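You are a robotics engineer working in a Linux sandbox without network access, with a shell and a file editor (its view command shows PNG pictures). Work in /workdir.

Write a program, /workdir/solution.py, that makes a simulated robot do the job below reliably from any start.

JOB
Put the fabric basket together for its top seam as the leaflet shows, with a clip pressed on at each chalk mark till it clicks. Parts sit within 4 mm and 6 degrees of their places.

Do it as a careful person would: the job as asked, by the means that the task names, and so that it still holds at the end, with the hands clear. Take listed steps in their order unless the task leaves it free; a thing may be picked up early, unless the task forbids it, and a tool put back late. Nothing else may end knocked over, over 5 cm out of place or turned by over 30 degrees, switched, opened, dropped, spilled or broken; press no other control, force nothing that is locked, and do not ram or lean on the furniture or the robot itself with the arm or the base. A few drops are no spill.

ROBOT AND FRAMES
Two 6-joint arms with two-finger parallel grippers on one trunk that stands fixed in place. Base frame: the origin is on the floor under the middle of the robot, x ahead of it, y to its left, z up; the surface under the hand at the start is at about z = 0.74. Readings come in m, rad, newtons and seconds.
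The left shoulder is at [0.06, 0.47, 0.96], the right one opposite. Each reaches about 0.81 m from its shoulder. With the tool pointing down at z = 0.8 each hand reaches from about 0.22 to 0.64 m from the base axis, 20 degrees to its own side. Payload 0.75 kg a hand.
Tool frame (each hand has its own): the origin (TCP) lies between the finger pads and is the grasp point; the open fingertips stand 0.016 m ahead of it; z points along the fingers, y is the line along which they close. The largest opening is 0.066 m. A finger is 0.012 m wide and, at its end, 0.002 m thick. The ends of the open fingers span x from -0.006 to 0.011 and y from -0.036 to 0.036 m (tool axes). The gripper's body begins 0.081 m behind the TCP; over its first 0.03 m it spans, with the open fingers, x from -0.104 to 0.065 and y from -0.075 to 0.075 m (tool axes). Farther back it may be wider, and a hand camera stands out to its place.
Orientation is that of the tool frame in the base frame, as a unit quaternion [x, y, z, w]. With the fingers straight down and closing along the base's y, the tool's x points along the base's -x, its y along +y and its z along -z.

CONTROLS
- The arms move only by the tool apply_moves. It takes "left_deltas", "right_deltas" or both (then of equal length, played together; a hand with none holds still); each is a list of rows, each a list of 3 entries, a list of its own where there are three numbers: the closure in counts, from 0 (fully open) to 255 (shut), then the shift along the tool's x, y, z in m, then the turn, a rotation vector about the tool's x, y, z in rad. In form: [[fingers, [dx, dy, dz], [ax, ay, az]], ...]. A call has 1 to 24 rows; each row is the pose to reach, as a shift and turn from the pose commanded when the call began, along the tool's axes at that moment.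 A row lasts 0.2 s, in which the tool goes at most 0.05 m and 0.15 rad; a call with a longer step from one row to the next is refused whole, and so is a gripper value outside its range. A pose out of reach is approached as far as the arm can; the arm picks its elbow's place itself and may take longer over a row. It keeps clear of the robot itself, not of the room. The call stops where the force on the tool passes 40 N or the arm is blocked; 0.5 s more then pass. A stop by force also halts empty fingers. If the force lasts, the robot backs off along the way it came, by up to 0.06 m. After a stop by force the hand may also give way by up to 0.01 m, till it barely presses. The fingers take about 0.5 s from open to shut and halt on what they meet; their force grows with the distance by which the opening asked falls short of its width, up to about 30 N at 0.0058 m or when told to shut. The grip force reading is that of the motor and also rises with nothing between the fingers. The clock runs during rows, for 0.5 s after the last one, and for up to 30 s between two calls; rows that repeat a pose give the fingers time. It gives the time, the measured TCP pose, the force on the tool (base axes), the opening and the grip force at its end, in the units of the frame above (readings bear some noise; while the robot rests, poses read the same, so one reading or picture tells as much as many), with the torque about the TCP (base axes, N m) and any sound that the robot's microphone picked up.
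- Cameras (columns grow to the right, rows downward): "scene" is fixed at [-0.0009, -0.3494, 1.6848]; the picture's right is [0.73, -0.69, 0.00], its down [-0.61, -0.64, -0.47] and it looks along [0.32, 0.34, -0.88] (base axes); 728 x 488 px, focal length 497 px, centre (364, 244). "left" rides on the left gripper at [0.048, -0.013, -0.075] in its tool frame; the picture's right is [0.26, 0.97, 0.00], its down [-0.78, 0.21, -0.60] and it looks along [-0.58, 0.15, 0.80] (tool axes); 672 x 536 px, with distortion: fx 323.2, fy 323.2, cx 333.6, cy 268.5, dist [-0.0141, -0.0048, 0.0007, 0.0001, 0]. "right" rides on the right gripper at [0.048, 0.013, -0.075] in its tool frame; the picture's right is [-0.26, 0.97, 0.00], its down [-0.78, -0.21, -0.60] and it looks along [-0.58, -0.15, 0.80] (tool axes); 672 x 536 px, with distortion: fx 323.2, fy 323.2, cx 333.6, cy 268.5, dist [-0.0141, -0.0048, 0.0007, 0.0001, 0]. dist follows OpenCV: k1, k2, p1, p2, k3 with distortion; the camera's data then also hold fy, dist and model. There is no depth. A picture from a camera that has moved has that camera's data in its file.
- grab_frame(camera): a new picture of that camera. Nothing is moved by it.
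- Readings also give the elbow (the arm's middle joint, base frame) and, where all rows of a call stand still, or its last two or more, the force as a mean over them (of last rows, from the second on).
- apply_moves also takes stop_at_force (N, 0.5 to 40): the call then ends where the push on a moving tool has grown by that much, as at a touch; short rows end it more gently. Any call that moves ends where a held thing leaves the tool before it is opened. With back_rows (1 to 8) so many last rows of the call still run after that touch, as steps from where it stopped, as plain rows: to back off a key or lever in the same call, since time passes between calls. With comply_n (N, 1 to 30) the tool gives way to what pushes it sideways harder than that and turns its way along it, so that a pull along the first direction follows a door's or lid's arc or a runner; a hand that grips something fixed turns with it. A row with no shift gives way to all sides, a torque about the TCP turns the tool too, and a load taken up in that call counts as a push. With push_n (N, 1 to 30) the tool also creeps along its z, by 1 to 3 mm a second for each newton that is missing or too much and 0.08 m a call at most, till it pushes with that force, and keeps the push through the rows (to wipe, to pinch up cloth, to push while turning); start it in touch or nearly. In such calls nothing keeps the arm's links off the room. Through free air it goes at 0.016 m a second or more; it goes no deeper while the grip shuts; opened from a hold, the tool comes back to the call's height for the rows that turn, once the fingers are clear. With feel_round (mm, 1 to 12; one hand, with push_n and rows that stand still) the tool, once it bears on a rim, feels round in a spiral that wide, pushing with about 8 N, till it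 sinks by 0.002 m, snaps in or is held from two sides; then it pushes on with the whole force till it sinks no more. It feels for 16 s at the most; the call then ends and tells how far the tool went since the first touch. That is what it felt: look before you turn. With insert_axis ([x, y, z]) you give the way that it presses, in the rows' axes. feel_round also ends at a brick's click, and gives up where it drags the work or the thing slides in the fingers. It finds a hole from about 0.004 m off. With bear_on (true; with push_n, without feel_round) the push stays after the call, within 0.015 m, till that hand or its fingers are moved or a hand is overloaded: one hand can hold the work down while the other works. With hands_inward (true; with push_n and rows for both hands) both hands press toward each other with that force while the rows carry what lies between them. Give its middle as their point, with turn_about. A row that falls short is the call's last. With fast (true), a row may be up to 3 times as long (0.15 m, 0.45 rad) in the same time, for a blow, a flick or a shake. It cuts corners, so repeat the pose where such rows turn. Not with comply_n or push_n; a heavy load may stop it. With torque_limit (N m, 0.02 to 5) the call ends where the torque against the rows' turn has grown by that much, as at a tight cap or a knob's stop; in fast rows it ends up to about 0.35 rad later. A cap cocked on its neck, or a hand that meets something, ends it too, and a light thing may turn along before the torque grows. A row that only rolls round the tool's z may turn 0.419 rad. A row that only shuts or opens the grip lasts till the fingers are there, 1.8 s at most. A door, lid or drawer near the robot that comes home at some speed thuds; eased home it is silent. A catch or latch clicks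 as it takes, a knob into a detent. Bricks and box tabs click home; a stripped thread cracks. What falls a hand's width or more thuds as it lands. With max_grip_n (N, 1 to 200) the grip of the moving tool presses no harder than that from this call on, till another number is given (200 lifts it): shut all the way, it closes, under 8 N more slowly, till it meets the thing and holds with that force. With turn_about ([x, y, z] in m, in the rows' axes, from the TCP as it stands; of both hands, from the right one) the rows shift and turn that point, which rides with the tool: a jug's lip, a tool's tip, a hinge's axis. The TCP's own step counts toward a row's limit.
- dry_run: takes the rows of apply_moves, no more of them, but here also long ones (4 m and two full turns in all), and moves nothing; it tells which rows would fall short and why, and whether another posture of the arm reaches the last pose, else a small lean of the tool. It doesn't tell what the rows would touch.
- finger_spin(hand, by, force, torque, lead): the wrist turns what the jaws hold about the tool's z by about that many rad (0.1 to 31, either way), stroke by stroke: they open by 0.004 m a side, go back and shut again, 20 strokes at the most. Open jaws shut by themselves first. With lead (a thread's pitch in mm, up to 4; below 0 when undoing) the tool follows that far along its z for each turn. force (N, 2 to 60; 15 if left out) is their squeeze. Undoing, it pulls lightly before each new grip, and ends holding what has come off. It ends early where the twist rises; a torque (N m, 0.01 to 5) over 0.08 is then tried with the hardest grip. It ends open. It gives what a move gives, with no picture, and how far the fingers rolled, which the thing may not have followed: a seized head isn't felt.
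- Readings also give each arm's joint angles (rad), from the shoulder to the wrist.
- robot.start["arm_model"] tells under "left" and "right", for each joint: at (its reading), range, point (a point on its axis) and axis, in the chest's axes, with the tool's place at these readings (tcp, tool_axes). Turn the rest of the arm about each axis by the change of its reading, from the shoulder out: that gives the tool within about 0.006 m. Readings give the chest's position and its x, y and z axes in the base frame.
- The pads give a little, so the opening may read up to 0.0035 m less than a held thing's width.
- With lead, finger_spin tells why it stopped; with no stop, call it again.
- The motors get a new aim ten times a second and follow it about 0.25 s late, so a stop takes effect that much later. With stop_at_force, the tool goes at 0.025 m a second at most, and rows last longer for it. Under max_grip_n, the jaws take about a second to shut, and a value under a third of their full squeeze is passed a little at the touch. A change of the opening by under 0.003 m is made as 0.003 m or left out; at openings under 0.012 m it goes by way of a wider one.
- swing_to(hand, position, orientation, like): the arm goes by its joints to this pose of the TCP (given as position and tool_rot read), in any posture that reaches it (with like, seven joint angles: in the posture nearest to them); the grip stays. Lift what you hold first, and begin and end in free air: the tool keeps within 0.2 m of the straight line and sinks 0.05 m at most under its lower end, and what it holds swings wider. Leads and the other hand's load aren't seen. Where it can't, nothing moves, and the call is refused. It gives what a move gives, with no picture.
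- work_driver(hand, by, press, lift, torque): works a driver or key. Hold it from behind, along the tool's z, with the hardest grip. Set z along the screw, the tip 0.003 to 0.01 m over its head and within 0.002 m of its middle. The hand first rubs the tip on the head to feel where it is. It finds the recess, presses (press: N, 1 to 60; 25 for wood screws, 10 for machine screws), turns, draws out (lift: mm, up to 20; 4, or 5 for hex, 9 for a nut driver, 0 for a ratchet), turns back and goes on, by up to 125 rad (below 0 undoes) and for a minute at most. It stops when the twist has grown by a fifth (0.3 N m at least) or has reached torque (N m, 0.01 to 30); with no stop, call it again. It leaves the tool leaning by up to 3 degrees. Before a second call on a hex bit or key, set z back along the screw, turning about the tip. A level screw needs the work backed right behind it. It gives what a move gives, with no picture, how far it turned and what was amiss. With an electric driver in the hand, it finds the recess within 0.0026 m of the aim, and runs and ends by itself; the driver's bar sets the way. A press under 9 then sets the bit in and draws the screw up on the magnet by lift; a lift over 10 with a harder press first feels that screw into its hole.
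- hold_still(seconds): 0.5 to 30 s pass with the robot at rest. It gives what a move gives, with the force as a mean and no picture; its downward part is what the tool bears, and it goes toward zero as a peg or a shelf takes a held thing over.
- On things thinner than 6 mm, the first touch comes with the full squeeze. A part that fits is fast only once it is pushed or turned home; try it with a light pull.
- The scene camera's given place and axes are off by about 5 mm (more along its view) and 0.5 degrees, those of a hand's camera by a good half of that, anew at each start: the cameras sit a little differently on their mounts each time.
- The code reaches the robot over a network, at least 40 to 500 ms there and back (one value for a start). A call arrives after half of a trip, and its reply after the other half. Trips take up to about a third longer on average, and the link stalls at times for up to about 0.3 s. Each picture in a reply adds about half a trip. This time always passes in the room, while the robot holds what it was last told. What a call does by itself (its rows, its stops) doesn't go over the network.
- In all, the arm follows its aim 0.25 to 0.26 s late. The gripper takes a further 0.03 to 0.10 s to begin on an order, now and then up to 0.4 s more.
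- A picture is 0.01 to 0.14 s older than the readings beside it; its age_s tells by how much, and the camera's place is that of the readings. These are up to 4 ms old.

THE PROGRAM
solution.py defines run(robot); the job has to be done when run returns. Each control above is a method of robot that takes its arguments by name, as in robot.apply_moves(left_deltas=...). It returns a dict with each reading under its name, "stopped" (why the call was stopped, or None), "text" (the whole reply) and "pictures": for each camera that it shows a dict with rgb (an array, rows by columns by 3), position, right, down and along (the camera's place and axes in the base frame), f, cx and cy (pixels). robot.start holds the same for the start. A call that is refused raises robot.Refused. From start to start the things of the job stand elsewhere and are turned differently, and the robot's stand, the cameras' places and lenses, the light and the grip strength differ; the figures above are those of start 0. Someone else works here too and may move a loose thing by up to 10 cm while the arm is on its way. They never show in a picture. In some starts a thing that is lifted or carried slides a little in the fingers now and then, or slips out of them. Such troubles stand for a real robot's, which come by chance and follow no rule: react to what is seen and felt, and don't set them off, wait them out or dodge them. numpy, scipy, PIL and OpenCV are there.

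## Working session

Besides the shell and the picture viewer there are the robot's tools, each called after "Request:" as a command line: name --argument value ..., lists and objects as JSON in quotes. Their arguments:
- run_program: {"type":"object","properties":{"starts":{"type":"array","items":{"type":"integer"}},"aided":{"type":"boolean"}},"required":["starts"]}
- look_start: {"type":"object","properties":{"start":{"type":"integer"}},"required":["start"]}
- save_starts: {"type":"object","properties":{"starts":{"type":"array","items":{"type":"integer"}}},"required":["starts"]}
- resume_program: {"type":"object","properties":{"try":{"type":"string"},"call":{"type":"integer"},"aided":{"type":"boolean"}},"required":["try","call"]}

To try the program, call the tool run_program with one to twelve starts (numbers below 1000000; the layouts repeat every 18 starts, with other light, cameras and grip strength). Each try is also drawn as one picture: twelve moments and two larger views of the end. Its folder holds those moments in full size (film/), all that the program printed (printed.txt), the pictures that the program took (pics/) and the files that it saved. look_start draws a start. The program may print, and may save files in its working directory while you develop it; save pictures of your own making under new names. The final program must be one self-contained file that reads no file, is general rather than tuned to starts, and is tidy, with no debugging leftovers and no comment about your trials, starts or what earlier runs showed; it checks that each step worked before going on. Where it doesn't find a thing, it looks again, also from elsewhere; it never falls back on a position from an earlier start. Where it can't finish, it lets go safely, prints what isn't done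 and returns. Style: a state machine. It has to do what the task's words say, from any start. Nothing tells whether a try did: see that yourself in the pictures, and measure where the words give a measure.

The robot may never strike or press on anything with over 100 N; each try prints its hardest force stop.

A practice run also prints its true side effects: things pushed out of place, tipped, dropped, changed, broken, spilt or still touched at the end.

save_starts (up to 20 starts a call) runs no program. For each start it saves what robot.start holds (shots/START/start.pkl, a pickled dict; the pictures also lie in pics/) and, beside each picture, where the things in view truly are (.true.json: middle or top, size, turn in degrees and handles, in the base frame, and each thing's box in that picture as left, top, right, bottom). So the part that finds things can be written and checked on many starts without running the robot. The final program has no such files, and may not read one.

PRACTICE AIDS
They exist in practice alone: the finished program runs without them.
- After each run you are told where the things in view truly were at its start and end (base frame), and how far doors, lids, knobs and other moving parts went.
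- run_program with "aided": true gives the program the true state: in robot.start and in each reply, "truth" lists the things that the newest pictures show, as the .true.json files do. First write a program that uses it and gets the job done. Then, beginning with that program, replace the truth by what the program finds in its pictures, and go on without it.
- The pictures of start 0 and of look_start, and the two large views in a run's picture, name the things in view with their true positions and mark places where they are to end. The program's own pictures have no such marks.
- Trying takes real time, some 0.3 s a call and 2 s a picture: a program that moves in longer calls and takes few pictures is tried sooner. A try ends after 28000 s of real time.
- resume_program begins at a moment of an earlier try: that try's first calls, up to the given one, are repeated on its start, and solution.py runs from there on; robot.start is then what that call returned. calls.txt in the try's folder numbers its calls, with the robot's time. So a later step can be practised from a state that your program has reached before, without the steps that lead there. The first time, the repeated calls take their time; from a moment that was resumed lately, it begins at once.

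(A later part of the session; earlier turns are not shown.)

```bash
cd /workdir; ls -la . src dev runs; wc -l src/*.py dev/*.py; cat src/a_geom.py src/b_vision.py
```

```text
.:
total 44
drwxr-xr-x  9 agent agent 4096 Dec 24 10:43 .
drwxr-xr-x 22 root  root  4096 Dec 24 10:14 ..
drwxr-xr-x  2 agent agent 4096 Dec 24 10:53 dev
drwxr-xr-x  2 agent agent 4096 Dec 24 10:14 pics
drwxr-xr-x 11 agent agent 4096 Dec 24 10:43 runs
drwxr-xr-x 20 agent agent 4096 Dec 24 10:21 shots
-rw-r--r--  1 agent agent 5423 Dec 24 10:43 solution.py
drwxr-xr-x  2 agent agent 4096 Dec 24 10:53 src
drwxr-xr-x  3 agent agent 4096 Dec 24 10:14 start0
drwxr-xr-x  2 agent agent 4096 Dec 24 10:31 v

dev:
total 52
drwxr-xr-x 2 agent agent 4096 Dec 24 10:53 .
drwxr-xr-x 9 agent agent 4096 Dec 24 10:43 ..
-rw-r--r-- 1 agent agent 3593 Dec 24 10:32 base0.py
-rw-r--r-- 1 agent agent 3648 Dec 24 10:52 finger.pkl
-rw-r--r-- 1 agent agent 1774 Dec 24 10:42 lib.py
-rw-r--r-- 1 agent agent 1235 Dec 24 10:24 mont.py
-rw-r--r-- 1 agent agent 1461 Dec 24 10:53 mount.pkl
-rw-r--r-- 1 agent agent  572 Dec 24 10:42 t1.py
-rw-r--r-- 1 agent agent  987 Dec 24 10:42 t2.py
-rw-r--r-- 1 agent agent 1797 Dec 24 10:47 t3.py
-rw-r--r-- 1 agent agent 3662 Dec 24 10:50 t4.py
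-rw-r--r-- 1 agent agent 1009 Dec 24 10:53 t5.py
-rw-r--r-- 1 agent agent  742 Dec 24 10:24 tri.py

runs:
total 44
drwxr-xr-x 11 agent agent 4096 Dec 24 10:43 .
drwxr-xr-x  9 agent agent 4096 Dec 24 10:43 ..
drwxr-xr-x  3 agent agent 4096 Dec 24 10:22 002_start5
drwxr-xr-x  4 agent agent 4096 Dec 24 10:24 003_start0
drwxr-xr-x  4 agent agent 4096 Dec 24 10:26 004_start0
drwxr-xr-x  4 agent agent 4096 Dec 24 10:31 005_start0
drwxr-xr-x  4 agent agent 4096 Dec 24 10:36 006_start0
drwxr-xr-x  4 agent agent 4096 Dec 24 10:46 007_start0
drwxr-xr-x  4 agent agent 4096 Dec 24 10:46 007_start10
drwxr-xr-x  4 agent agent 4096 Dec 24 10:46 007_start14
drwxr-xr-x  4 agent agent 4096 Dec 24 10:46 007_start3

src:
total 32
drwxr-xr-x 2 agent agent  4096 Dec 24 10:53 .
drwxr-xr-x 9 agent agent  4096 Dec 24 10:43 ..
-rw-r--r-- 1 agent agent  1951 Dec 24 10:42 a_geom.py
-rw-r--r-- 1 agent agent 11333 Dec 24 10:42 b_vision.py
-rw-r--r-- 1 agent agent   848 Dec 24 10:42 c_models.py
-rw-r--r-- 1 agent agent  3154 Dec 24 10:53 d_hand.py
   81 src/a_geom.py
  230 src/b_vision.py
   19 src/c_models.py
   62 src/d_hand.py
   61 dev/base0.py
   31 dev/lib.py
   19 dev/mont.py
   12 dev/t1.py
   15 dev/t2.py
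   29 dev/t3.py
   65 dev/t4.py
   17 dev/t5.py
   17 dev/tri.py
  658 total
import numpy as np
import cv2
from scipy.optimize import minimize
from scipy.spatial.transform import Rotation

rad = np.radians
DOWN = np.diag([-1.0, 1.0, -1.0])
UP = np.array([0.0, 0.0, 1.0])


# ---------------------------------------------------------------- geometry

def turn(vector):
    return cv2.Rodrigues(np.asarray(vector, float))[0]


def turn_of(R):
    return Rotation.from_matrix(R).as_rotvec()


def rx(a):
    return turn([a, 0, 0])


def ry(a):
    return turn([0, a, 0])


def rz(a):
    return turn([0, 0, a])


def unit(v):
    return v / (np.linalg.norm(v, axis=-1, keepdims=True) + 1e-12)


def wrap(a, period=2 * np.pi):
    return (a + period / 2) % period - period / 2


class Pose:
    """A rigid placement: position p and rotation R."""

    def __init__(self, p=(0, 0, 0), R=None):
        self.p = np.array(p, float)
        self.R = np.eye(3) if R is None else np.array(R, float)

    def __mul__(self, other):
        return Pose(self.p + self.R @ other.p, self.R @ other.R)

    def __call__(self, points):
        return np.asarray(points, float) @ self.R.T + self.p

    def inv(self):
        return Pose(-self.R.T @ self.p, self.R.T)

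    def shifted(self, *d):
        return Pose(self.p + np.ravel(d), self.R)

    def turned(self, R, about):
        """Turned by R, given in the outer axes, about an outer point."""
        return Pose(about + R @ (self.p - about), R @ self.R)

    def toward(self, other, share):
        return Pose(self.p + share * (other.p - self.p),
                    self.R @ turn(share * turn_of(self.R.T @ other.R)))

    def apart(self, other):
        return np.linalg.norm(self.p - other.p), np.linalg.norm(turn_of(self.R.T @ other.R))

    @property
    def yaw(self):
        return np.arctan2(self.R[1, 0], self.R[0, 0])

    @property
    def tilt(self):
        return np.arccos(np.clip(self.R[2, 2], -1, 1))


def flat(x, y, z, yaw=0.0):
    return Pose([x, y, z], rz(yaw))


# ---------------------------------------------------------------- pictures

def ramp(x, low, high):
    return np.clip((x - low) / (high - low), 0, 1)


class Shot:
    """A picture with its camera model and soft colour classes."""

    def __init__(self, picture, camera=None):
        self.rgb = picture['rgb'].astype(np.float32)
        self.h, self.w = self.rgb.shape[:2]
        u, _, v = np.linalg.svd(np.column_stack([picture[k] for k in ('right', 'down', 'along')]))
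        self.read = Pose(picture['position'], u @ v)
        self.camera = camera or self.read
        self.f = np.array([picture['f'], picture.get('fy', picture['f'])])
        self.c = np.array([picture['cx'], picture['cy']]) - 0.5
        self.dist = np.array(picture.get('dist', np.zeros(5)), float)
        self.free = np.ones((self.h, self.w), np.float32)
        self.maps = {}

    def distort(self, x):
        k1, k2, p1, p2, k3 = self.dist
        a, b = x[..., 0], x[..., 1]
        r2 = np.minimum(a * a + b * b, 4.0)
        k = 1 + r2 * (k1 + r2 * (k2 + r2 * k3))
        return np.stack([a * k + 2 * p1 * a * b + p2 * (r2 + 2 * a * a),
                         b * k + p1 * (r2 + 2 * b * b) + 2 * p2 * a * b], -1)

    def project(self, points):
        x = (points - self.camera.p) @ self.camera.R
        return self.distort(x[..., :2] / np.maximum(x[..., 2:], 1e-3)) * self.f + self.c

    def rays(self, pixels):
        seen = (np.asarray(pixels, float) - self.c) / self.f
        x = seen.copy()
        for _ in range(4):
            x += seen - self.distort(x)
        return unit(np.concatenate([x, np.ones_like(x[..., :1])], -1) @ self.camera.R.T)

    def on_level(self, pixels, z):
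        d = self.rays(pixels)
        return self.camera.p + d * (z - self.camera.p[2]) / np.minimum(d[..., 2:], -1e-3)

    def sample(self, image, pixels):
        at = np.asarray(pixels, np.float32)
        rows = at.reshape(-1, at.shape[-2] if at.ndim > 2 else 1, 2)
        got = cv2.remap(image, rows, None, cv2.INTER_LINEAR, borderMode=cv2.BORDER_CONSTANT)
        return got.reshape(at.shape[:-1] + image.shape[2:])

    def colour(self, name):
        if name not in self.maps:
            r, g, b = cv2.split(cv2.GaussianBlur(self.rgb, (0, 0), 0.7))
            top = np.maximum(np.maximum(r, g), b) + 8
            if name == 'red':
                m = ramp((r - g) / top, 0.16, 0.3) * ramp((g - b) / np.maximum(r - b, 1), 0.5, 0.3)
            elif name == 'green':
                m = ramp((g - r) / top, 0.12, 0.3) * ramp((g - b) / top, 0.08, 0.2)
            elif name == 'teal':
                m = ramp((g - r) / top, 0.05, 0.15) * ramp((g - b) / np.maximum(g - r, 1), 0.7, 0.45) \
                    * ramp((b - g) / np.maximum(g - r, 1), 0.7, 0.4)
            elif name == 'cool':
                m = ramp((r - g) / top, 0.4, 0.0)
            elif name == 'grey':
                m = ramp((top - 8 - np.minimum(np.minimum(r, g), b)) / top, 0.35, 0.12)
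            elif name == 'light':
                m = np.log(g + 12) / 1.2
            self.maps[name] = m.astype(np.float32)
        return self.maps[name]


class Model:
    """A rigid thing made of blocks, with the outline samples that a camera may see of it."""

    def __init__(self, spacing=0.004):
        self.spacing = spacing
        self.low, self.high = np.zeros((0, 3)), np.zeros((0, 3))
        self.kind = []
        self.rows = []

    def block(self, low, high, kind, rounding=0.0, outline='xyz', margin=0.0, spacing=None):
        low, high = np.minimum(low, high) / 1000, np.maximum(low, high) / 1000
        r = rounding / 1000
        self.low, self.high = np.vstack([self.low, low]), np.vstack([self.high, high])
        self.kind.append(kind)
        for axis in ['xyz'.index(a) for a in outline]:
            i, j = (axis + 1) % 3, (axis + 2) % 3
            for si in (-1, 1):
                for sj in (-1, 1):
                    a, n1, n2 = np.zeros(3), np.zeros(3), np.zeros(3)
                    a[i] = high[i] - r if si > 0 else low[i] + r
                    a[j] = high[j] - r if sj > 0 else low[j] + r
                    b = a.copy()
                    a[axis], b[axis] = low[axis] + r + margin / 1000, high[axis] - r - margin / 1000
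                    n1[i], n2[j] = si, sj
                    self.edge(a, b, n1, n2, r, kind, spacing)
        return self

    def edge(self, a, b, n1, n2, r, kind, spacing=None):
        """An edge between faces with the normals n1 and n2, rounded with radius r about a-b."""
        n = max(1, int(round(np.linalg.norm(b - a) / (spacing or self.spacing))))
        for s in (np.arange(n) + 0.5) / n:
            self.rows.append((a + s * (b - a), unit(b - a), n1, n2, r, kind))

    def done(self):
        self.P, self.T, self.N1, self.N2, self.r, self.of = (np.array(c) for c in zip(*self.rows))
        self.kind = np.array(self.kind)
        return self

    def hit(self, origin, d):
        """Distance to, and kind of, the first block along each ray."""
        inv = 1 / np.where(np.abs(d) < 1e-9, 1e-9, d)[:, None]
        t1, t2 = (self.low - origin) * inv, (self.high - origin) * inv
        near, far = np.minimum(t1, t2).max(2), np.maximum(t1, t2).min(2)
        near = np.where((near < far) & (near > 0), near, np.inf)
        first = near.argmin(1)
        depth = near[np.arange(len(d)), first]
        return depth, np.where(np.isfinite(depth), self.kind[first], '')


# What tells the inner side of an outline from its outer side: colour class and sign.
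CONTRAST = {('red', ''): ('red', 1), ('chalk', 'red'): ('cool', 1), ('cloth', 'red'): ('cool', 1),
            ('red', 'cloth'): ('cool', -1), ('cloth', ''): (None, 0), ('green', ''): ('green', 1),
            ('card', ''): (None, 0), ('tab', 'red'): ('cool', 1)}


def outline(shot, model, pose, others=()):
    """The visible outline samples: model points, picture places, outward normals, contrasts."""
    eye = pose.inv()(shot.camera.p)
    view = unit(model.P - eye)
    keep = (view * model.N1).sum(1) * (view * model.N2).sum(1) < 0
    view, T = view[keep], model.T[keep]
    out = unit(np.cross(T, view))
    out *= np.sign((out * (model.N1 + model.N2)[keep]).sum(1))[:, None]
    P, of = model.P[keep] + model.r[keep, None] * out, model.of[keep]
    at = shot.project(pose(P))
    along = shot.project(pose(P + 0.001 * T)) - at
    normal = unit(along[:, ::-1] * [1, -1])
    normal *= np.sign((normal * (shot.project(pose(P + 0.001 * out)) - at)).sum(1))[:, None]
    depth = np.linalg.norm(P - eye, axis=1)
    keep = (shot.sample(shot.free, at) > 0.99) & (np.linalg.norm(along, axis=1) > 0.05 / depth)
    keep &= (pose(P) - shot.camera.p) @ shot.camera.R[:, 2] > 0.02
    P, of, at, normal, depth, out, r = (x[keep] for x in (P, of, at, normal, depth, out, model.r[
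        (unit(model.P - eye) * model.N1).sum(1) * (unit(model.P - eye) * model.N2).sum(1) < 0]))
    sides = []
    for offset in (-0.0003 + 0 * r, 0.0004 + 0.42 * r + 0.002 * depth):
        target = pose(P + offset[:, None] * out)
        best, kind = np.full(len(P), np.inf), np.full(len(P), '', 'U8')
        for thing, place in ((model, pose),) + tuple(others):
            t, k = thing.hit(place.inv()(shot.camera.p), unit(target - shot.camera.p) @ place.R)
            kind = np.where(t < best, k, kind)
            best = np.minimum(t, best)
        sides.append((best, kind))
    (near, inner), (_, outer) = sides
    keep = (inner == of) & (near > depth - 0.02)
    rule = [CONTRAST.get((a, b), CONTRAST.get((a, '')) if b not in (a, 'hidden') and a != 'chalk' else None)
            for a, b in zip(of, outer)]
    keep &= np.array([x is not None for x in rule], bool)
    keep &= ~((outer != '') & (sides[1][0] < depth - 0.004))
    return P[keep], at[keep], normal[keep], [x for x, k in zip(rule, keep) if k]


def find_edges(shot, at, normal, rules, reach):
    """For each sample, the offset of the best edge along its normal, and how clear that edge is."""
    step = 0.5
    s = np.arange(-reach - 3, reach + 3 + step / 2, step)
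    tangent = normal[:, ::-1] * [1, -1]
    lines = [at[:, None] + s[None, :, None] * normal[:, None] + k * tangent[:, None] for k in (-1, 0, 1)]
    rgb = sum(shot.sample(shot.rgb, x) for x in lines) / 3
    free = shot.sample(shot.free, lines[1])[:, 6:-6] > 0.99
    change = (rgb[:, 7:-5] - rgb[:, 5:-7]) / (0.5 * (rgb[:, 7:-5] + rgb[:, 5:-7]).max(2, keepdims=True) + 25)
    score = np.minimum(3 * np.linalg.norm(change, axis=2), 1.0) + 0.2 * np.linalg.norm(change, axis=2)
    for name in {r[0] for r in rules} - {None}:
        rows = np.array([r[0] == name for r in rules])
        sign = np.array([r[1] for r in rules])[rows, None]
        m = sum(shot.sample(shot.colour(name), x[rows]) for x in lines) / 3
        drop = sign * (m[:, 2:-10] + m[:, 4:-8] - m[:, 8:-4] - m[:, 10:-2]) / 2
        score[rows] = np.maximum(drop, 0) * (0.5 + 0.5 * score[rows])
    s = s[6:-6]
    best = (score * free * np.exp(-0.5 * (s / (1.2 * reach)) ** 2)).argmax(1)
    rows = np.arange(len(at))
    clear = score[rows, best] * free[rows, best] * (best > 0) * (best < len(s) - 1)
    window = rgb[rows[:, None], best[:, None] + np.arange(13)]
    across = unit(window[:, 9:12].mean(1) - window[:, 1:4].mean(1))
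    slope = np.maximum((np.diff(window, axis=1) * across[:, None]).sum(2), 0) ** 2 + 1e-6
    place = (np.arange(12) - 5.5) * step
    offset = np.zeros(len(at))
    for _ in range(3):
        weight = slope * np.exp(-0.5 * ((place - offset[:, None]) / 1.3) ** 2)
        offset = (weight * place).sum(1) / weight.sum(1)
    return s[best] + offset, clear


class Fit:
    def __init__(self, pose, share=0.0, count=0, spread=None):
        self.pose, self.share, self.count = pose, share, count
        self.spread = np.eye(6) if spread is None else spread


def fit_outline(shot, model, pose, prior, reaches=(14, 9, 5, 3, 2, 2), others=(), anchor=None):
    """Moves a model until its outline lies on the picture's edges.

    prior: how far it may plausibly lie from the anchor, along (m) and about (rad) its own axes.
    """
    anchor = anchor or pose
    stiff = 1 / np.array(prior, float) ** 2
    result = Fit(pose)
    for reach in reaches:
        P, at, normal, rules = outline(shot, model, pose, others)
        if len(P) < 8:
            return Fit(pose)
        offset, clear = find_edges(shot, at, normal, rules, reach)
        goal = at + offset[:, None] * normal
        trust = ramp(clear, 0.05, 0.4)
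        for width in np.geomspace(reach, max(0.25 * reach, 0.6), 5):
            now = shot.project(pose(P))
            miss = ((goal - now) * normal).sum(1)
            J = np.stack([((shot.project(pose(P + 1e-5 * d)) - now) * normal).sum(1) / 1e-5
                          for d in list(np.eye(3)) + [np.cross(e, P) for e in np.eye(3)]], 1)
            weight = trust / (1 + (miss / width) ** 2) ** 2 / (0.5 + width) ** 2
            off = pose.inv() * anchor
            H = J.T @ (J * weight[:, None]) + np.diag(stiff)
            x = np.linalg.solve(H, J.T @ (weight * miss) + stiff * np.r_[off.p, turn_of(off.R)])
            pose = pose * Pose(x[:3], turn(x[3:]))
        good = (np.abs(miss) < 1.2) & (trust > 0.3)
        result = Fit(pose, good.mean(), int(good.sum()), np.linalg.inv(H))
        result.debug = (now, goal, good, P, miss, normal)
    return result
```

```bash
cd /workdir; cat src/c_models.py src/d_hand.py dev/lib.py dev/mont.py dev/base0.py
```

```text
# ---------------------------------------------------------------- the parts (mm, origin under the middle)

MARKS = (-60, -20, 20, 60)


def shell_model(marks=MARKS, mw=1.5, mh=25, mo=0.4, wall=3, rr=1.4, corner=7):
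    m = Model()
    m.block((-94, -69, 0), (94, 69, 3), 'red', outline='')
    for s in (-1, 1):
        m.block((-92, s * 70, 0), (92, s * (70 - wall), 100), 'red', rr, 'x', 5)
        m.block((s * 95, -67, 0), (s * (95 - wall), 67, 100), 'red', rr, 'y', 5)
        for x in marks:
            m.block((x - mw, s * (70 + mo), 100 - mh), (x + mw, s * (70 - wall - mo), 100 + mo), 'chalk', spacing=0.003)
        for t in (-1, 1):
            a = np.array([s * (95 - corner), t * (70 - corner), 6]) / 1000
            m.edge(a, a + [0, 0, 0.088], np.array([s, 0, 0]), np.array([0, t, 0]), corner / 1000, 'red')
    return m.done()


# ---------------------------------------------------------------- the hand as its camera sees it

def camera_mount(side):
    s = 1 if side == 'right' else -1
    u, _, v = np.linalg.svd(np.array([[-0.2565 * s, 0.9665, 0.001], [-0.7763, -0.206 * s, -0.5957],
                                      [-0.5759, -0.153 * s, 0.803]]).T)
    return Pose([0.0483, 0.0127 * s, -0.0748], u @ v)


# A finger in mm of the tool frame, y counted outward from its pad: hulls, then three straight edges.
FINGER_HULLS = (
    [(9, 0, 14), (-2, 0, 14), (9, 1.5, 14), (-2, 1.5, 14), (14.5, 12, -14), (14.5, 1, -14), (-22, 4, -48), (-22, 20, -48)],
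    [(x, y, z) for y in (2, 27) for x, z in ((14, -14), (20, -17), (23.5, -22), (24.5, -30), (24, -60), (-18, -60))])
FINGER_EDGES = (((6.5, 0, 13.6), (0.5, -0.15, 13.3), 5), ((-3.4, 0.4, 9), (-16.3, 3.8, -30), 20),
                ((9.6, 1.1, 10), (14, 10.3, -11), 20))


def hide_fingers(shot, tool, gap, margin=5):
    mask = np.zeros((shot.h, shot.w), np.uint8)
    for s in (-1, 1):
        for hull in FINGER_HULLS:
            at = shot.project(tool(np.array(hull) * [1, s, 1] / 1000 + [0, s * gap / 2, 0]))
            cv2.fillConvexPoly(mask, cv2.convexHull(np.round(at).astype(np.int32)), 1)
    mask = cv2.dilate(mask, cv2.getStructuringElement(cv2.MORPH_ELLIPSE, (2 * margin + 1,) * 2))
    mask[:2] = mask[-2:] = mask[:, :2] = mask[:, -2:] = 1
    shot.free = (1 - mask).astype(np.float32)


def find_mount(picture, side, gap):
    """Where the camera sits on the hand, from the edges of the open fingers. Gives pose and share."""
    shot, nominal = Shot(picture), camera_mount(side)
    P, T, inner = [], [], []
    for s in (-1, 1):
        for a, b, n in FINGER_EDGES:
            line = np.linspace(a, b, n) * [1, s, 1] / 1000 + [0, s * gap / 2, 0]
            P.append(line)
            T.append(np.tile(line[-1] - line[0], (n, 1)))
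            inner.append(np.tile([0.002, s * (gap / 2 + 0.003), -0.005], (n, 1)))
    P, T, inner = np.vstack(P), np.vstack(T), np.vstack(inner)
    spread = np.array([0.002, 0.002, 0.003, 0.007, 0.007, 0.007])
    x = np.zeros(6)

    def seen(x, points=P):
        shot.camera = Pose(nominal.p + x[:3], turn(x[3:]) @ nominal.R)
        return shot.project(points)

    for reach in (22, 14, 8, 4, 2):
        at = seen(x)
        normal = unit((seen(x, P + 0.01 * T) - at)[:, ::-1] * [1, -1])
        normal *= np.sign(((at - seen(x, inner)) * normal).sum(1))[:, None]
        offset, clear = find_edges(shot, at, normal, [('light', -1)] * len(P), reach)
        goal = at + offset[:, None] * normal
        for width in np.geomspace(reach, max(0.2 * reach, 0.7), 5):
            miss = ((goal - seen(x)) * normal).sum(1)
            J = np.stack([((seen(x + 1e-6 * e) - seen(x)) * normal).sum(1) / 1e-6 for e in np.eye(6)], 1)
            weight = ramp(clear, 0.05, 0.3) / (1 + (miss / width) ** 2) / (1 + width) ** 2
            x = x + np.linalg.solve(J.T @ (J * weight[:, None]) + np.diag(spread ** -2),
                                    J.T @ (weight * miss) - x / spread ** 2)
    seen(x)
    return shot.camera, np.mean((np.abs(miss) < 1.5) & (clear > 0.1))
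import json, glob, pickle, sys, os, time
for _f in sorted(glob.glob('/workdir/src/[a-e]_*.py')): exec(compile(open(_f).read(), _f, 'exec'))
np.set_printoptions(precision=2, suppress=True, linewidth=220)
sys.path.insert(0,'/workdir/dev')
from mont import mont
def load(f):
    p = json.load(open(f.replace('.png', '.json'))); p['rgb'] = cv2.imread(f)[:, :, ::-1].copy(); return p
def draw(shot, fit, k=2, crop=True, pad=25):
    im = cv2.resize(shot.rgb[:, :, ::-1].astype(np.uint8), None, fx=k, fy=k, interpolation=cv2.INTER_CUBIC)
    fits = fit if isinstance(fit, list) else [fit]; allp=[]
    for f in fits:
        if not hasattr(f, 'debug'): continue
        now, goal, good = f.debug[:3]; allp.append(now)
        for a, g in zip(now, good):
            cv2.circle(im, tuple(((a + 0.5) * k * 16 - 8).astype(int).tolist()), 18, (0, 255, 0) if g else (255, 0, 255), -1, cv2.LINE_AA, 4)
    if crop and allp:
        now=np.vstack(allp); lo = np.maximum((now.min(0) - pad) * k, 0).astype(int); hi = ((now.max(0) + pad) * k).astype(int)
        im = im[lo[1]:hi[1], lo[0]:hi[0]]
    return im
def tile(ims, out='/workdir/v/a.png', cols=3, size=(620,500), rot=True):
    o=[]
    for i in ims:
        s=min(size[0]/i.shape[1],size[1]/i.shape[0]); o.append(cv2.resize(i,None,fx=s,fy=s,interpolation=cv2.INTER_AREA if s<1 else cv2.INTER_CUBIC))
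    mont(o,out,cols,1.0,rot)
def things(s):
    T={}
    for c in ['scene','left','right']:
        for t in json.load(open(f'/workdir/shots/{s}/pics/000_{c}.true.json'))['things']: T[(t['name'],tuple(t['centre']))]=t
    return list(T.values())
def true_pose(t): return flat(t['centre'][0],t['centre'][1],t['foot_top_z'][0],rad(t['yaw']))
def pp(T): return f"{T.p*1000} yaw {np.degrees(T.yaw):.1f} lean {np.degrees(T.R[:2,2])}"
import cv2,sys,numpy as np
def mont(fs,out,cols=2,scale=1.0,rot=True,label=True,crop=None):
    ims=[]
    for f in fs:
        i=cv2.imread(f) if isinstance(f,str) else f
        if crop: i=i[crop[1]:crop[3],crop[0]:crop[2]]
        if rot and not (isinstance(f,str) and 'scene' in f): i=cv2.rotate(i,cv2.ROTATE_180)
        i=cv2.resize(i,None,fx=scale,fy=scale,interpolation=cv2.INTER_CUBIC if scale>1 else cv2.INTER_AREA)
        if label and isinstance(f,str): cv2.putText(i,f.split('/')[-1][:-4],(5,18),0,0.55,(0,255,255),2)
        ims.append(i)
    H=max(i.shape[0] for i in ims);W=max(i.shape[1] for i in ims)
    rows=(len(ims)+cols-1)//cols
    M=np.zeros((H*rows,W*cols,3),np.uint8)
    for k,i in enumerate(ims): M[k//cols*H:k//cols*H+i.shape[0],k%cols*W:k%cols*W+i.shape[1]]=i
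    cv2.imwrite(out,M)
if __name__=='__main__':
    import argparse
    a=argparse.ArgumentParser();a.add_argument('fs',nargs='+');a.add_argument('-c',type=int,default=2);a.add_argument('-s',type=float,default=1);a.add_argument('-o',default='v/a.png');a.add_argument('-n',action='store_true');a.add_argument('--crop',default=None)
    a=a.parse_args();mont(a.fs,a.o,a.c,a.s,not a.n,crop=[int(x) for x in a.crop.split(',')] if a.crop else None)
import numpy as np, cv2, pickle, time
from scipy.spatial.transform import Rotation as Rot
np.set_printoptions(precision=4, suppress=True, linewidth=200)
DOWN = np.diag([-1.0, 1.0, -1.0])
def rz(a): return Rot.from_euler('z', a).as_matrix()
def ry(a): return Rot.from_euler('y', a).as_matrix()
def rx(a): return Rot.from_euler('x', a).as_matrix()
D = np.radians
class Arm:
    def __init__(s, robot, side):
        s.robot, s.side = robot, side
        s.read(robot.start); s.cp, s.cR = s.p.copy(), s.R.copy(); s.grip = 0
    def read(s, r):
        s.r = r
        s.p = np.array(r[s.side + '_position']); s.R = Rot.from_quat(r[s.side + '_tool_rot']).as_matrix()
        s.f = np.array(r[s.side + '_wrist_force']); s.gap = r[s.side + '_finger_gap']
    def go(s, p=None, R=None, grip=None, step=0.045, hold=0, **kw):
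        p = s.cp if p is None else np.array(p, float); R = s.cR if R is None else R
        if grip is not None: s.grip = grip
        while True:
            d = s.cR.T @ (p - s.cp); a = Rot.from_matrix(s.cR.T @ R).as_rotvec()
            n = max(1, int(np.ceil(max(np.linalg.norm(d) / step, np.linalg.norm(a) / 0.14))))
            m = min(n, 24 - hold)
            rows = [[s.grip, (d * (i + 1) / n).tolist(), (a * (i + 1) / n).tolist()] for i in range(m)]
            if m == n: rows += [rows[-1]] * hold
            r = s.robot.apply_moves(**{s.side + '_deltas': rows}, **kw)
            s.cp = s.cp + s.cR @ d * m / n; s.cR = s.cR @ Rot.from_rotvec(a * m / n).as_matrix()
            s.read(r)
            if r['stopped']: print('STOPPED', r['stopped']); return r
            if m == n: return r
    def show(s, tag=''):
        print(tag, s.side, 't', s.r['time_s'], 'cmd', s.cp, 'meas-cmd mm', (s.p - s.cp) * 1000, 'rot', np.degrees(Rot.from_matrix(s.R @ s.cR.T).as_rotvec()), 'f', s.f, 'gap', s.gap, 'q', s.r[s.side + '_joint angles'])
def ik(side, p, R):
    sg = 1 if side == 'right' else -1
    w = np.array(p) - 0.1997 * R[:, 2] - np.array([0.06, -0.47 * sg, 0.96])
    q1 = np.arctan2(w[1], w[0]); r = np.hypot(w[0], w[1]); d = np.hypot(r, w[2])
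    L1, L2, off = np.hypot(0.0596, 0.3), 0.3, np.arctan2(0.0596, 0.3)
    if d > L1 + L2: return None, d
    bend = np.arccos((d * d - L1 * L1 - L2 * L2) / (2 * L1 * L2))
    q2 = np.arctan2(r, w[2]) - np.arctan2(L2 * np.sin(bend), L1 + L2 * np.cos(bend)) - off
    q4 = bend + off
    M = (rz(q1) @ ry(q2 + q4 - np.pi / 2)).T @ R @ np.array([[0, 0, -1], [0, 1, 0], [1, 0, 0.]])
    q5, q6, q7 = Rot.from_matrix(M).as_euler('XYX')
    return np.array([q1 * sg, q2, 0, q4, q5 * sg, q6, q7 * sg]), d
CAM = {'right': (np.array([0.048, 0.013, -0.075]), np.array([-0.58, -0.15, 0.8])), 'left': (np.array([0.048, -0.013, -0.075]), np.array([-0.58, 0.15, 0.8]))}
def view(A, P, dist, yaw=0, tilt=0, via=True):
    Rm = rz(D(yaw)) @ ry(D(tilt)) @ DOWN
    c, al = CAM[A.side]
    al = al + np.array([0.2, 0, 0.15]); al /= np.linalg.norm(al)
    p = np.array(P) - Rm @ (c + al * dist)
    q, d = ik(A.side, p, Rm)
    if d > 0.59 or abs(q[6]) > 3: print('unreachable', p, d, q); return
    A.go(p, Rm); A.show(); return A.robot.grab_frame(camera=A.side)
def fk(side, q):
    sg = 1 if side == 'right' else -1
    A = rz(q[0] * sg); B = A @ ry(q[1]); C = A @ ry(q[1] + q[3] - np.pi / 2)
    w = np.array([0.06, -0.47 * sg, 0.96]) + B @ [0.0596, 0, 0.3] + C @ [0.3, 0, 0]
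    R = C @ rx(q[4] * sg) @ ry(q[5]) @ rx(q[6] * sg) @ np.array([[0, 0, -1], [0, 1, 0], [1, 0, 0.]]).T
    return w + 0.1997 * R[:, 2], R
def truth(r, name):
    return [(t['centre'], t['yaw'], t['tilt']) for t in r.get('truth', []) if t['name'] == name]
```

View /workdir/start0/pics/000_scene.png

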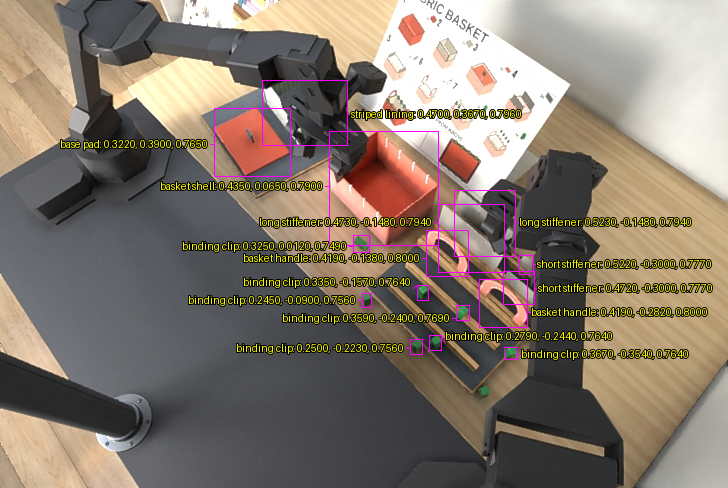

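```bash
cd /workdir; for r in runs/00[3-7]_start0; do echo $r; ls $r $r/pics | tr '\n' ' '; echo; done; cat solution.py; cat shots/0/pics/000_scene.true.json | head -80
```

```text
runs/003_start0
runs/003_start0: calls.txt film film.png pics printed.txt solution.py  runs/003_start0/pics: 000_left.json 000_left.png 000_right.json 000_right.png 000_scene.json 000_scene.png 002_left.json 002_left.png 004_left.json 004_left.png 006_left.json 006_left.png 009_left.json 009_left.png 011_left.json 011_left.png 013_left.json 013_left.png 016_right.json 016_right.png 018_right.json 018_right.png 020_right.json 020_right.png 022_right.json 022_right.png 025_right.json 025_right.png 027_right.json 027_right.png 029_right.json 029_right.png 030_scene.json 030_scene.png 
runs/004_start0
runs/004_start0: calls.txt film film.png pics printed.txt solution.py  runs/004_start0/pics: 000_left.json 000_left.png 000_right.json 000_right.png 000_scene.json 000_scene.png 003_left.json 003_left.png 008_left.json 008_left.png 012_left.json 012_left.png 017_left.json 017_left.png 022_left.json 022_left.png 029_right.json 029_right.png 033_right.json 033_right.png 038_right.json 038_right.png 043_right.json 043_right.png 047_right.json 047_right.png 
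runs/005_start0
runs/005_start0: calls.txt film film.png pics printed.txt solution.py  runs/005_start0/pics: 000_left.json 000_left.png 000_right.json 000_right.png 000_scene.json 000_scene.png 003_left.json 003_left.png 005_left.json 005_left.png 008_left.json 008_left.png 011_left.json 011_left.png 013_left.json 013_left.png 015_left.json 015_left.png 018_left.json 018_left.png 020_left.json 020_left.png 024_left.json 024_left.png 026_left.json 026_left.png 028_left.json 028_left.png 031_left.json 031_left.png 035_right.json 035_right.png 037_right.json 037_right.png 041_right.json 041_right.png 044_right.json 044_right.png 046_right.json 046_right.png 050_right.json 050_right.png 053_right.json 053_right.png 055_right.json 055_right.png 056_scene.json 056_scene.png 
runs/006_start0
runs/006_start0: calls.txt film film.png log.pkl pics printed.txt solution.py  runs/006_start0/pics: 000_left.json 000_left.png 000_right.json 000_right.png 000_scene.json 000_scene.png 004_right.json 004_right.png 007_scene.json 007_scene.png 009_scene.json 009_scene.png 010_right.json 010_right.png 012_scene.json 012_scene.png 015_scene.json 015_scene.png 023_right.json 023_right.png 033_right.json 033_right.png 043_right.json 043_right.png 053_right.json 053_right.png 063_right.json 063_right.png 074_right.json 074_right.png 084_right.json 084_right.png 094_right.json 094_right.png 177_right.json 177_right.png 186_right.json 186_right.png 196_right.json 196_right.png 206_right.json 206_right.png 
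runs/007_start0
runs/007_start0: calls.txt film film.png log.pkl pics printed.txt solution.py  runs/007_start0/pics: 000_left.json 000_left.png 000_right.json 000_right.png 000_scene.json 000_scene.png 005_left.json 005_left.png 007_left.json 007_left.png 009_left.json 009_left.png 012_left.json 012_left.png 015_right.json 015_right.png 018_right.json 018_right.png 020_right.json 020_right.png 022_right.json 022_right.png 027_left.json 027_left.png 030_left.json 030_left.png 032_left.json 032_left.png 034_left.json 034_left.png 037_left.json 037_left.png 039_left.json 039_left.png 041_left.json 041_left.png 044_left.json 044_left.png 046_left.json 046_left.png 050_right.json 050_right.png 052_right.json 052_right.png 055_right.json 055_right.png 069_right.json 069_right.png 071_right.json 071_right.png 074_right.json 074_right.png 076_right.json 076_right.png 078_right.json 078_right.png 081_right.json 081_right.png 083_right.json 083_right.png 085_right.json 085_right.png 088_right.json 088_right.png 090_right.json 090_right.png 092_right.json 092_right.png 095_right.json 095_right.png 097_right.json 097_right.png 
import numpy as np, cv2, pickle, time
from scipy.spatial.transform import Rotation as Rot
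np.set_printoptions(precision=4, suppress=True, linewidth=200)
DOWN = np.diag([-1.0, 1.0, -1.0])
def rz(a): return Rot.from_euler('z', a).as_matrix()
def ry(a): return Rot.from_euler('y', a).as_matrix()
def rx(a): return Rot.from_euler('x', a).as_matrix()
D = np.radians
class Arm:
    def __init__(s, robot, side):
        s.robot, s.side = robot, side
        s.read(robot.start); s.cp, s.cR = s.p.copy(), s.R.copy(); s.grip = 0
    def read(s, r):
        s.r = r
        s.p = np.array(r[s.side + '_position']); s.R = Rot.from_quat(r[s.side + '_tool_rot']).as_matrix()
        s.f = np.array(r[s.side + '_wrist_force']); s.gap = r[s.side + '_finger_gap']
    def go(s, p=None, R=None, grip=None, step=0.045, hold=0, **kw):
        p = s.cp if p is None else np.array(p, float); R = s.cR if R is None else R
        if grip is not None: s.grip = grip
        while True:
            d = s.cR.T @ (p - s.cp); a = Rot.from_matrix(s.cR.T @ R).as_rotvec()
            n = max(1, int(np.ceil(max(np.linalg.norm(d) / step, np.linalg.norm(a) / 0.14))))
            m = min(n, 24 - hold)
            rows = [[s.grip, (d * (i + 1) / n).tolist(), (a * (i + 1) / n).tolist()] for i in range(m)]
            if m == n: rows += [rows[-1]] * hold
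            r = s.robot.apply_moves(**{s.side + '_deltas': rows}, **kw)
            s.cp = s.cp + s.cR @ d * m / n; s.cR = s.cR @ Rot.from_rotvec(a * m / n).as_matrix()
            s.read(r)
            if r['stopped']: print('STOPPED', r['stopped']); return r
            if m == n: return r
    def show(s, tag=''):
        print(tag, s.side, 't', s.r['time_s'], 'cmd', s.cp, 'meas-cmd mm', (s.p - s.cp) * 1000, 'rot', np.degrees(Rot.from_matrix(s.R @ s.cR.T).as_rotvec()), 'f', s.f, 'gap', s.gap, 'q', s.r[s.side + '_joint angles'])
def ik(side, p, R):
    sg = 1 if side == 'right' else -1
    w = np.array(p) - 0.1997 * R[:, 2] - np.array([0.06, -0.47 * sg, 0.96])
    q1 = np.arctan2(w[1], w[0]); r = np.hypot(w[0], w[1]); d = np.hypot(r, w[2])
    L1, L2, off = np.hypot(0.0596, 0.3), 0.3, np.arctan2(0.0596, 0.3)
    if d > L1 + L2: return None, d
    bend = np.arccos((d * d - L1 * L1 - L2 * L2) / (2 * L1 * L2))
    q2 = np.arctan2(r, w[2]) - np.arctan2(L2 * np.sin(bend), L1 + L2 * np.cos(bend)) - off
    q4 = bend + off
    M = (rz(q1) @ ry(q2 + q4 - np.pi / 2)).T @ R @ np.array([[0, 0, -1], [0, 1, 0], [1, 0, 0.]])
    q5, q6, q7 = Rot.from_matrix(M).as_euler('XYX')
    return np.array([q1 * sg, q2, 0, q4, q5 * sg, q6, q7 * sg]), d
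CAM = {'right': (np.array([0.048, 0.013, -0.075]), np.array([-0.58, -0.15, 0.8])), 'left': (np.array([0.048, -0.013, -0.075]), np.array([-0.58, 0.15, 0.8]))}
def view(A, P, dist, yaw=0, tilt=0, via=True):
    Rm = rz(D(yaw)) @ ry(D(tilt)) @ DOWN
    c, al = CAM[A.side]
    al = al + np.array([0.2, 0, 0.15]); al /= np.linalg.norm(al)
    p = np.array(P) - Rm @ (c + al * dist)
    q, d = ik(A.side, p, Rm)
    if d > 0.59 or abs(q[6]) > 3: print('unreachable', p, d, q); return
    A.go(p, Rm); return A.robot.grab_frame(camera=A.side)
def fk(side, q):
    sg = 1 if side == 'right' else -1
    A = rz(q[0] * sg); B = A @ ry(q[1]); C = A @ ry(q[1] + q[3] - np.pi / 2)
    w = np.array([0.06, -0.47 * sg, 0.96]) + B @ [0.0596, 0, 0.3] + C @ [0.3, 0, 0]
    R = C @ rx(q[4] * sg) @ ry(q[5]) @ rx(q[6] * sg) @ np.array([[0, 0, -1], [0, 1, 0], [1, 0, 0.]]).T
    return w + 0.1997 * R[:, 2], R
def truth(r, name):
    return [(t['centre'], t['yaw'], t['tilt']) for t in r.get('truth', []) if t['name'] == name]
def run(robot):
    L, R = Arm(robot, 'left'), Arm(robot, 'right')
    log=[]
    def rec(A,tag,r):
        if r is None: return
        log.append(dict(tag=tag,side=A.side,pic=r['pictures'][A.side],p=A.p,R=A.R,q=A.r[A.side+'_joint angles'],gap=A.gap,cp=A.cp,cR=A.cR,shell=(c,yaw)))
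    (c,yaw,_),=truth(robot.start,'basket shell'); c=np.array(c)
    R.go([0.42,-0.45,1.0],DOWN)
    L.go([0.45,0.55,1.0],rz(D(30))@ry(D(15))@DOWN)
    for A in (L,R):
        for g in (0,85,170,255,0):
            A.go(grip=g,hold=3)
            if len(log)%4 or g==0 and not any(l['side']==A.side for l in log) or g: rec(A,'finger',robot.grab_frame(camera=A.side))
    L.go([0.35,0.2,1.05],DOWN)
    top=c+[0,0,0.05]
    for y,t,d in ((0,0,0.25),(-45,0,0.25),(-90,0,0.25),(-90,-20,0.3),(-135,-10,0.25),(-45,-25,0.35),(-45,-25,0.2),(0,-25,0.22),(45,-10,0.25),(-45,15,0.22),(135,25,0.22),(90,15,0.22)):
        rec(L,'shell',view(L,top,d,y,t))
    L.go([0.35,0.3,1.05],DOWN)
    for y,t,d in ((50,-20,0.35),(90,-25,0.3),(20,-25,0.3)):
        rec(R,'shell',view(R,top,d,y,t))
    Y=rz(D(yaw+90)); T=Y@ry(D(-28))@DOWN
    g=c+Y@[0,-0.0935,0.042]
    R.go(g+[0,0,0.04],T,grip=60); R.go(g,T); R.go(grip=255,hold=2)
    R.go(R.cp+[-0.02,0,0.07],step=0.02); R.go([0.36,-0.1,0.99],step=0.02)
    R.go([0.35,-0.47,0.99],rz(D(-90))@ry(D(-28))@DOWN,step=0.03)
    R.go([0.35,-0.47,0.832],step=0.015); R.go(grip=60,hold=2); R.go(R.cp+[0,0,0.1],grip=60);R.go([0.38,-0.45,1.0],DOWN,grip=0)
    r=robot.grab_frame(camera='right'); (c,yaw,_),=truth(r,'basket shell'); c=np.array(c); print(c,yaw)
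    top=c+[0,0,0.05]
    for y,t,d in ((0,0,0.25),(0,20,0.25),(0,-20,0.3),(45,0,0.25),(90,0,0.22),(90,20,0.22),(140,15,0.25),(-45,0,0.25),(-90,0,0.22),(-90,15,0.25),(-140,15,0.25),(0,0,0.35)):
        rec(R,'shell',view(R,top,d,y,t))
    pickle.dump(log,open('log.pkl','wb'))
{"time_s": 0.0, "things": [{"name": "basket shell", "centre": [0.435, 0.065, 0.79], "size": [0.19, 0.14, 0.1], "yaw": -92.0, "tilt": 0, "foot_top_z": [0.74, 0.84], "box": [329, 131, 438, 245]}, {"name": "striped lining", "centre": [0.47, 0.367, 0.796], "size": [0.183, 0.133, 0.096], "yaw": -99.0, "tilt": 0, "foot_top_z": [0.748, 0.844], "box": [262, 80, 347, 145]}, {"name": "base pad", "centre": [0.322, 0.39, 0.765], "size": [0.167, 0.117, 0.034], "yaw": -99.0, "tilt": 0, "foot_top_z": [0.748, 0.782], "box": [214, 108, 290, 176]}, {"name": "long stiffener", "centre": [0.523, -0.148, 0.794], "size": [0.154, 0.002, 0.092], "yaw": -90.0, "tilt": 1, "foot_top_z": [0.748, 0.84], "box": [454, 190, 515, 256]}, {"name": "short stiffener", "centre": [0.522, -0.3, 0.777], "size": [0.104, 0.002, 0.058], "yaw": -90.0, "tilt": 0, "foot_top_z": [0.748, 0.806], "box": [519, 255, 533, 274]}, {"name": "basket handle", "centre": [0.419, -0.138, 0.8], "size": [0.104, 0.002, 0.104], "yaw": -90.0, "tilt": 0, "foot_top_z": [0.748, 0.852], "box": [426, 230, 468, 276]}, {"name": "long stiffener", "centre": [0.473, -0.148, 0.794], "size": [0.154, 0.002, 0.092], "yaw": -90.0, "tilt": 1, "foot_top_z": [0.748, 0.84], "box": [438, 204, 504, 272]}, {"name": "short stiffener", "centre": [0.472, -0.3, 0.777], "size": [0.104, 0.002, 0.058], "yaw": -90.0, "tilt": 0, "foot_top_z": [0.748, 0.806], "box": [503, 271, 534, 304]}, {"name": "basket handle", "centre": [0.419, -0.282, 0.8], "size": [0.104, 0.002, 0.104], "yaw": -90.0, "tilt":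 0, "foot_top_z": [0.748, 0.852], "box": [479, 279, 527, 327]}, {"name": "binding clip", "centre": [0.325, 0.012, 0.749], "size": [0.014, 0.016, 0.033], "yaw": -173.0, "tilt": 99, "foot_top_z": [0.738, 0.759], "box": [353, 235, 369, 252]}, {"name": "binding clip", "centre": [0.335, -0.157, 0.764], "size": [0.014, 0.016, 0.033], "yaw": 87.0, "tilt": 0, "foot_top_z": [0.748, 0.781], "box": [417, 285, 428, 300]}, {"name": "binding clip", "centre": [0.359, -0.24, 0.769], "size": [0.014, 0.016, 0.033], "yaw": -90.0, "tilt": 0, "foot_top_z": [0.753, 0.786], "box": [456, 305, 469, 320]}, {"name": "binding clip", "centre": [0.367, -0.354, 0.764], "size": [0.014, 0.016, 0.033], "yaw": 47.0, "tilt": 0, "foot_top_z": [0.748, 0.781], "box": [504, 347, 517, 359]}, {"name": "binding clip", "centre": [0.245, -0.09, 0.756], "size": [0.014, 0.016, 0.033], "yaw": -21.0, "tilt": 0, "foot_top_z": [0.74, 0.773], "box": [362, 293, 371, 307]}, {"name": "binding clip", "centre": [0.25, -0.223, 0.756], "size": [0.014, 0.016, 0.033], "yaw": 94.0, "tilt": 0, "foot_top_z": [0.74, 0.773], "box": [410, 339, 422, 354]}, {"name": "binding clip", "centre": [0.279, -0.244, 0.764], "size": [0.014, 0.016, 0.033], "yaw": -5.0, "tilt": 0, "foot_top_z": [0.748, 0.781], "box": [429, 335, 441, 350]}]}
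```

```bash
cd /workdir; P=runs/005_start0/pics; python dev/mont.py $P/003_left.png $P/005_left.png $P/008_left.png $P/011_left.png $P/013_left.png $P/015_left.png $P/018_left.png $P/020_left.png $P/024_left.png -c 3 -s 0.9 -o v/a.png;  python dev/mont.py $P/026_left.png $P/028_left.png $P/035_right.png $P/037_right.png $P/041_right.png $P/044_right.png $P/046_right.png $P/050_right.png $P/053_right.png -c 3 -s 0.9 -o v/b.png; P=runs/004_start0/pics;python dev/mont.py $P/003_left.png $P/008_left.png $P/012_left.png $P/017_left.png $P/022_left.png $P/029_right.png -c 3 -s 0.9 -o v/c.png
```

```text
(no output)
```

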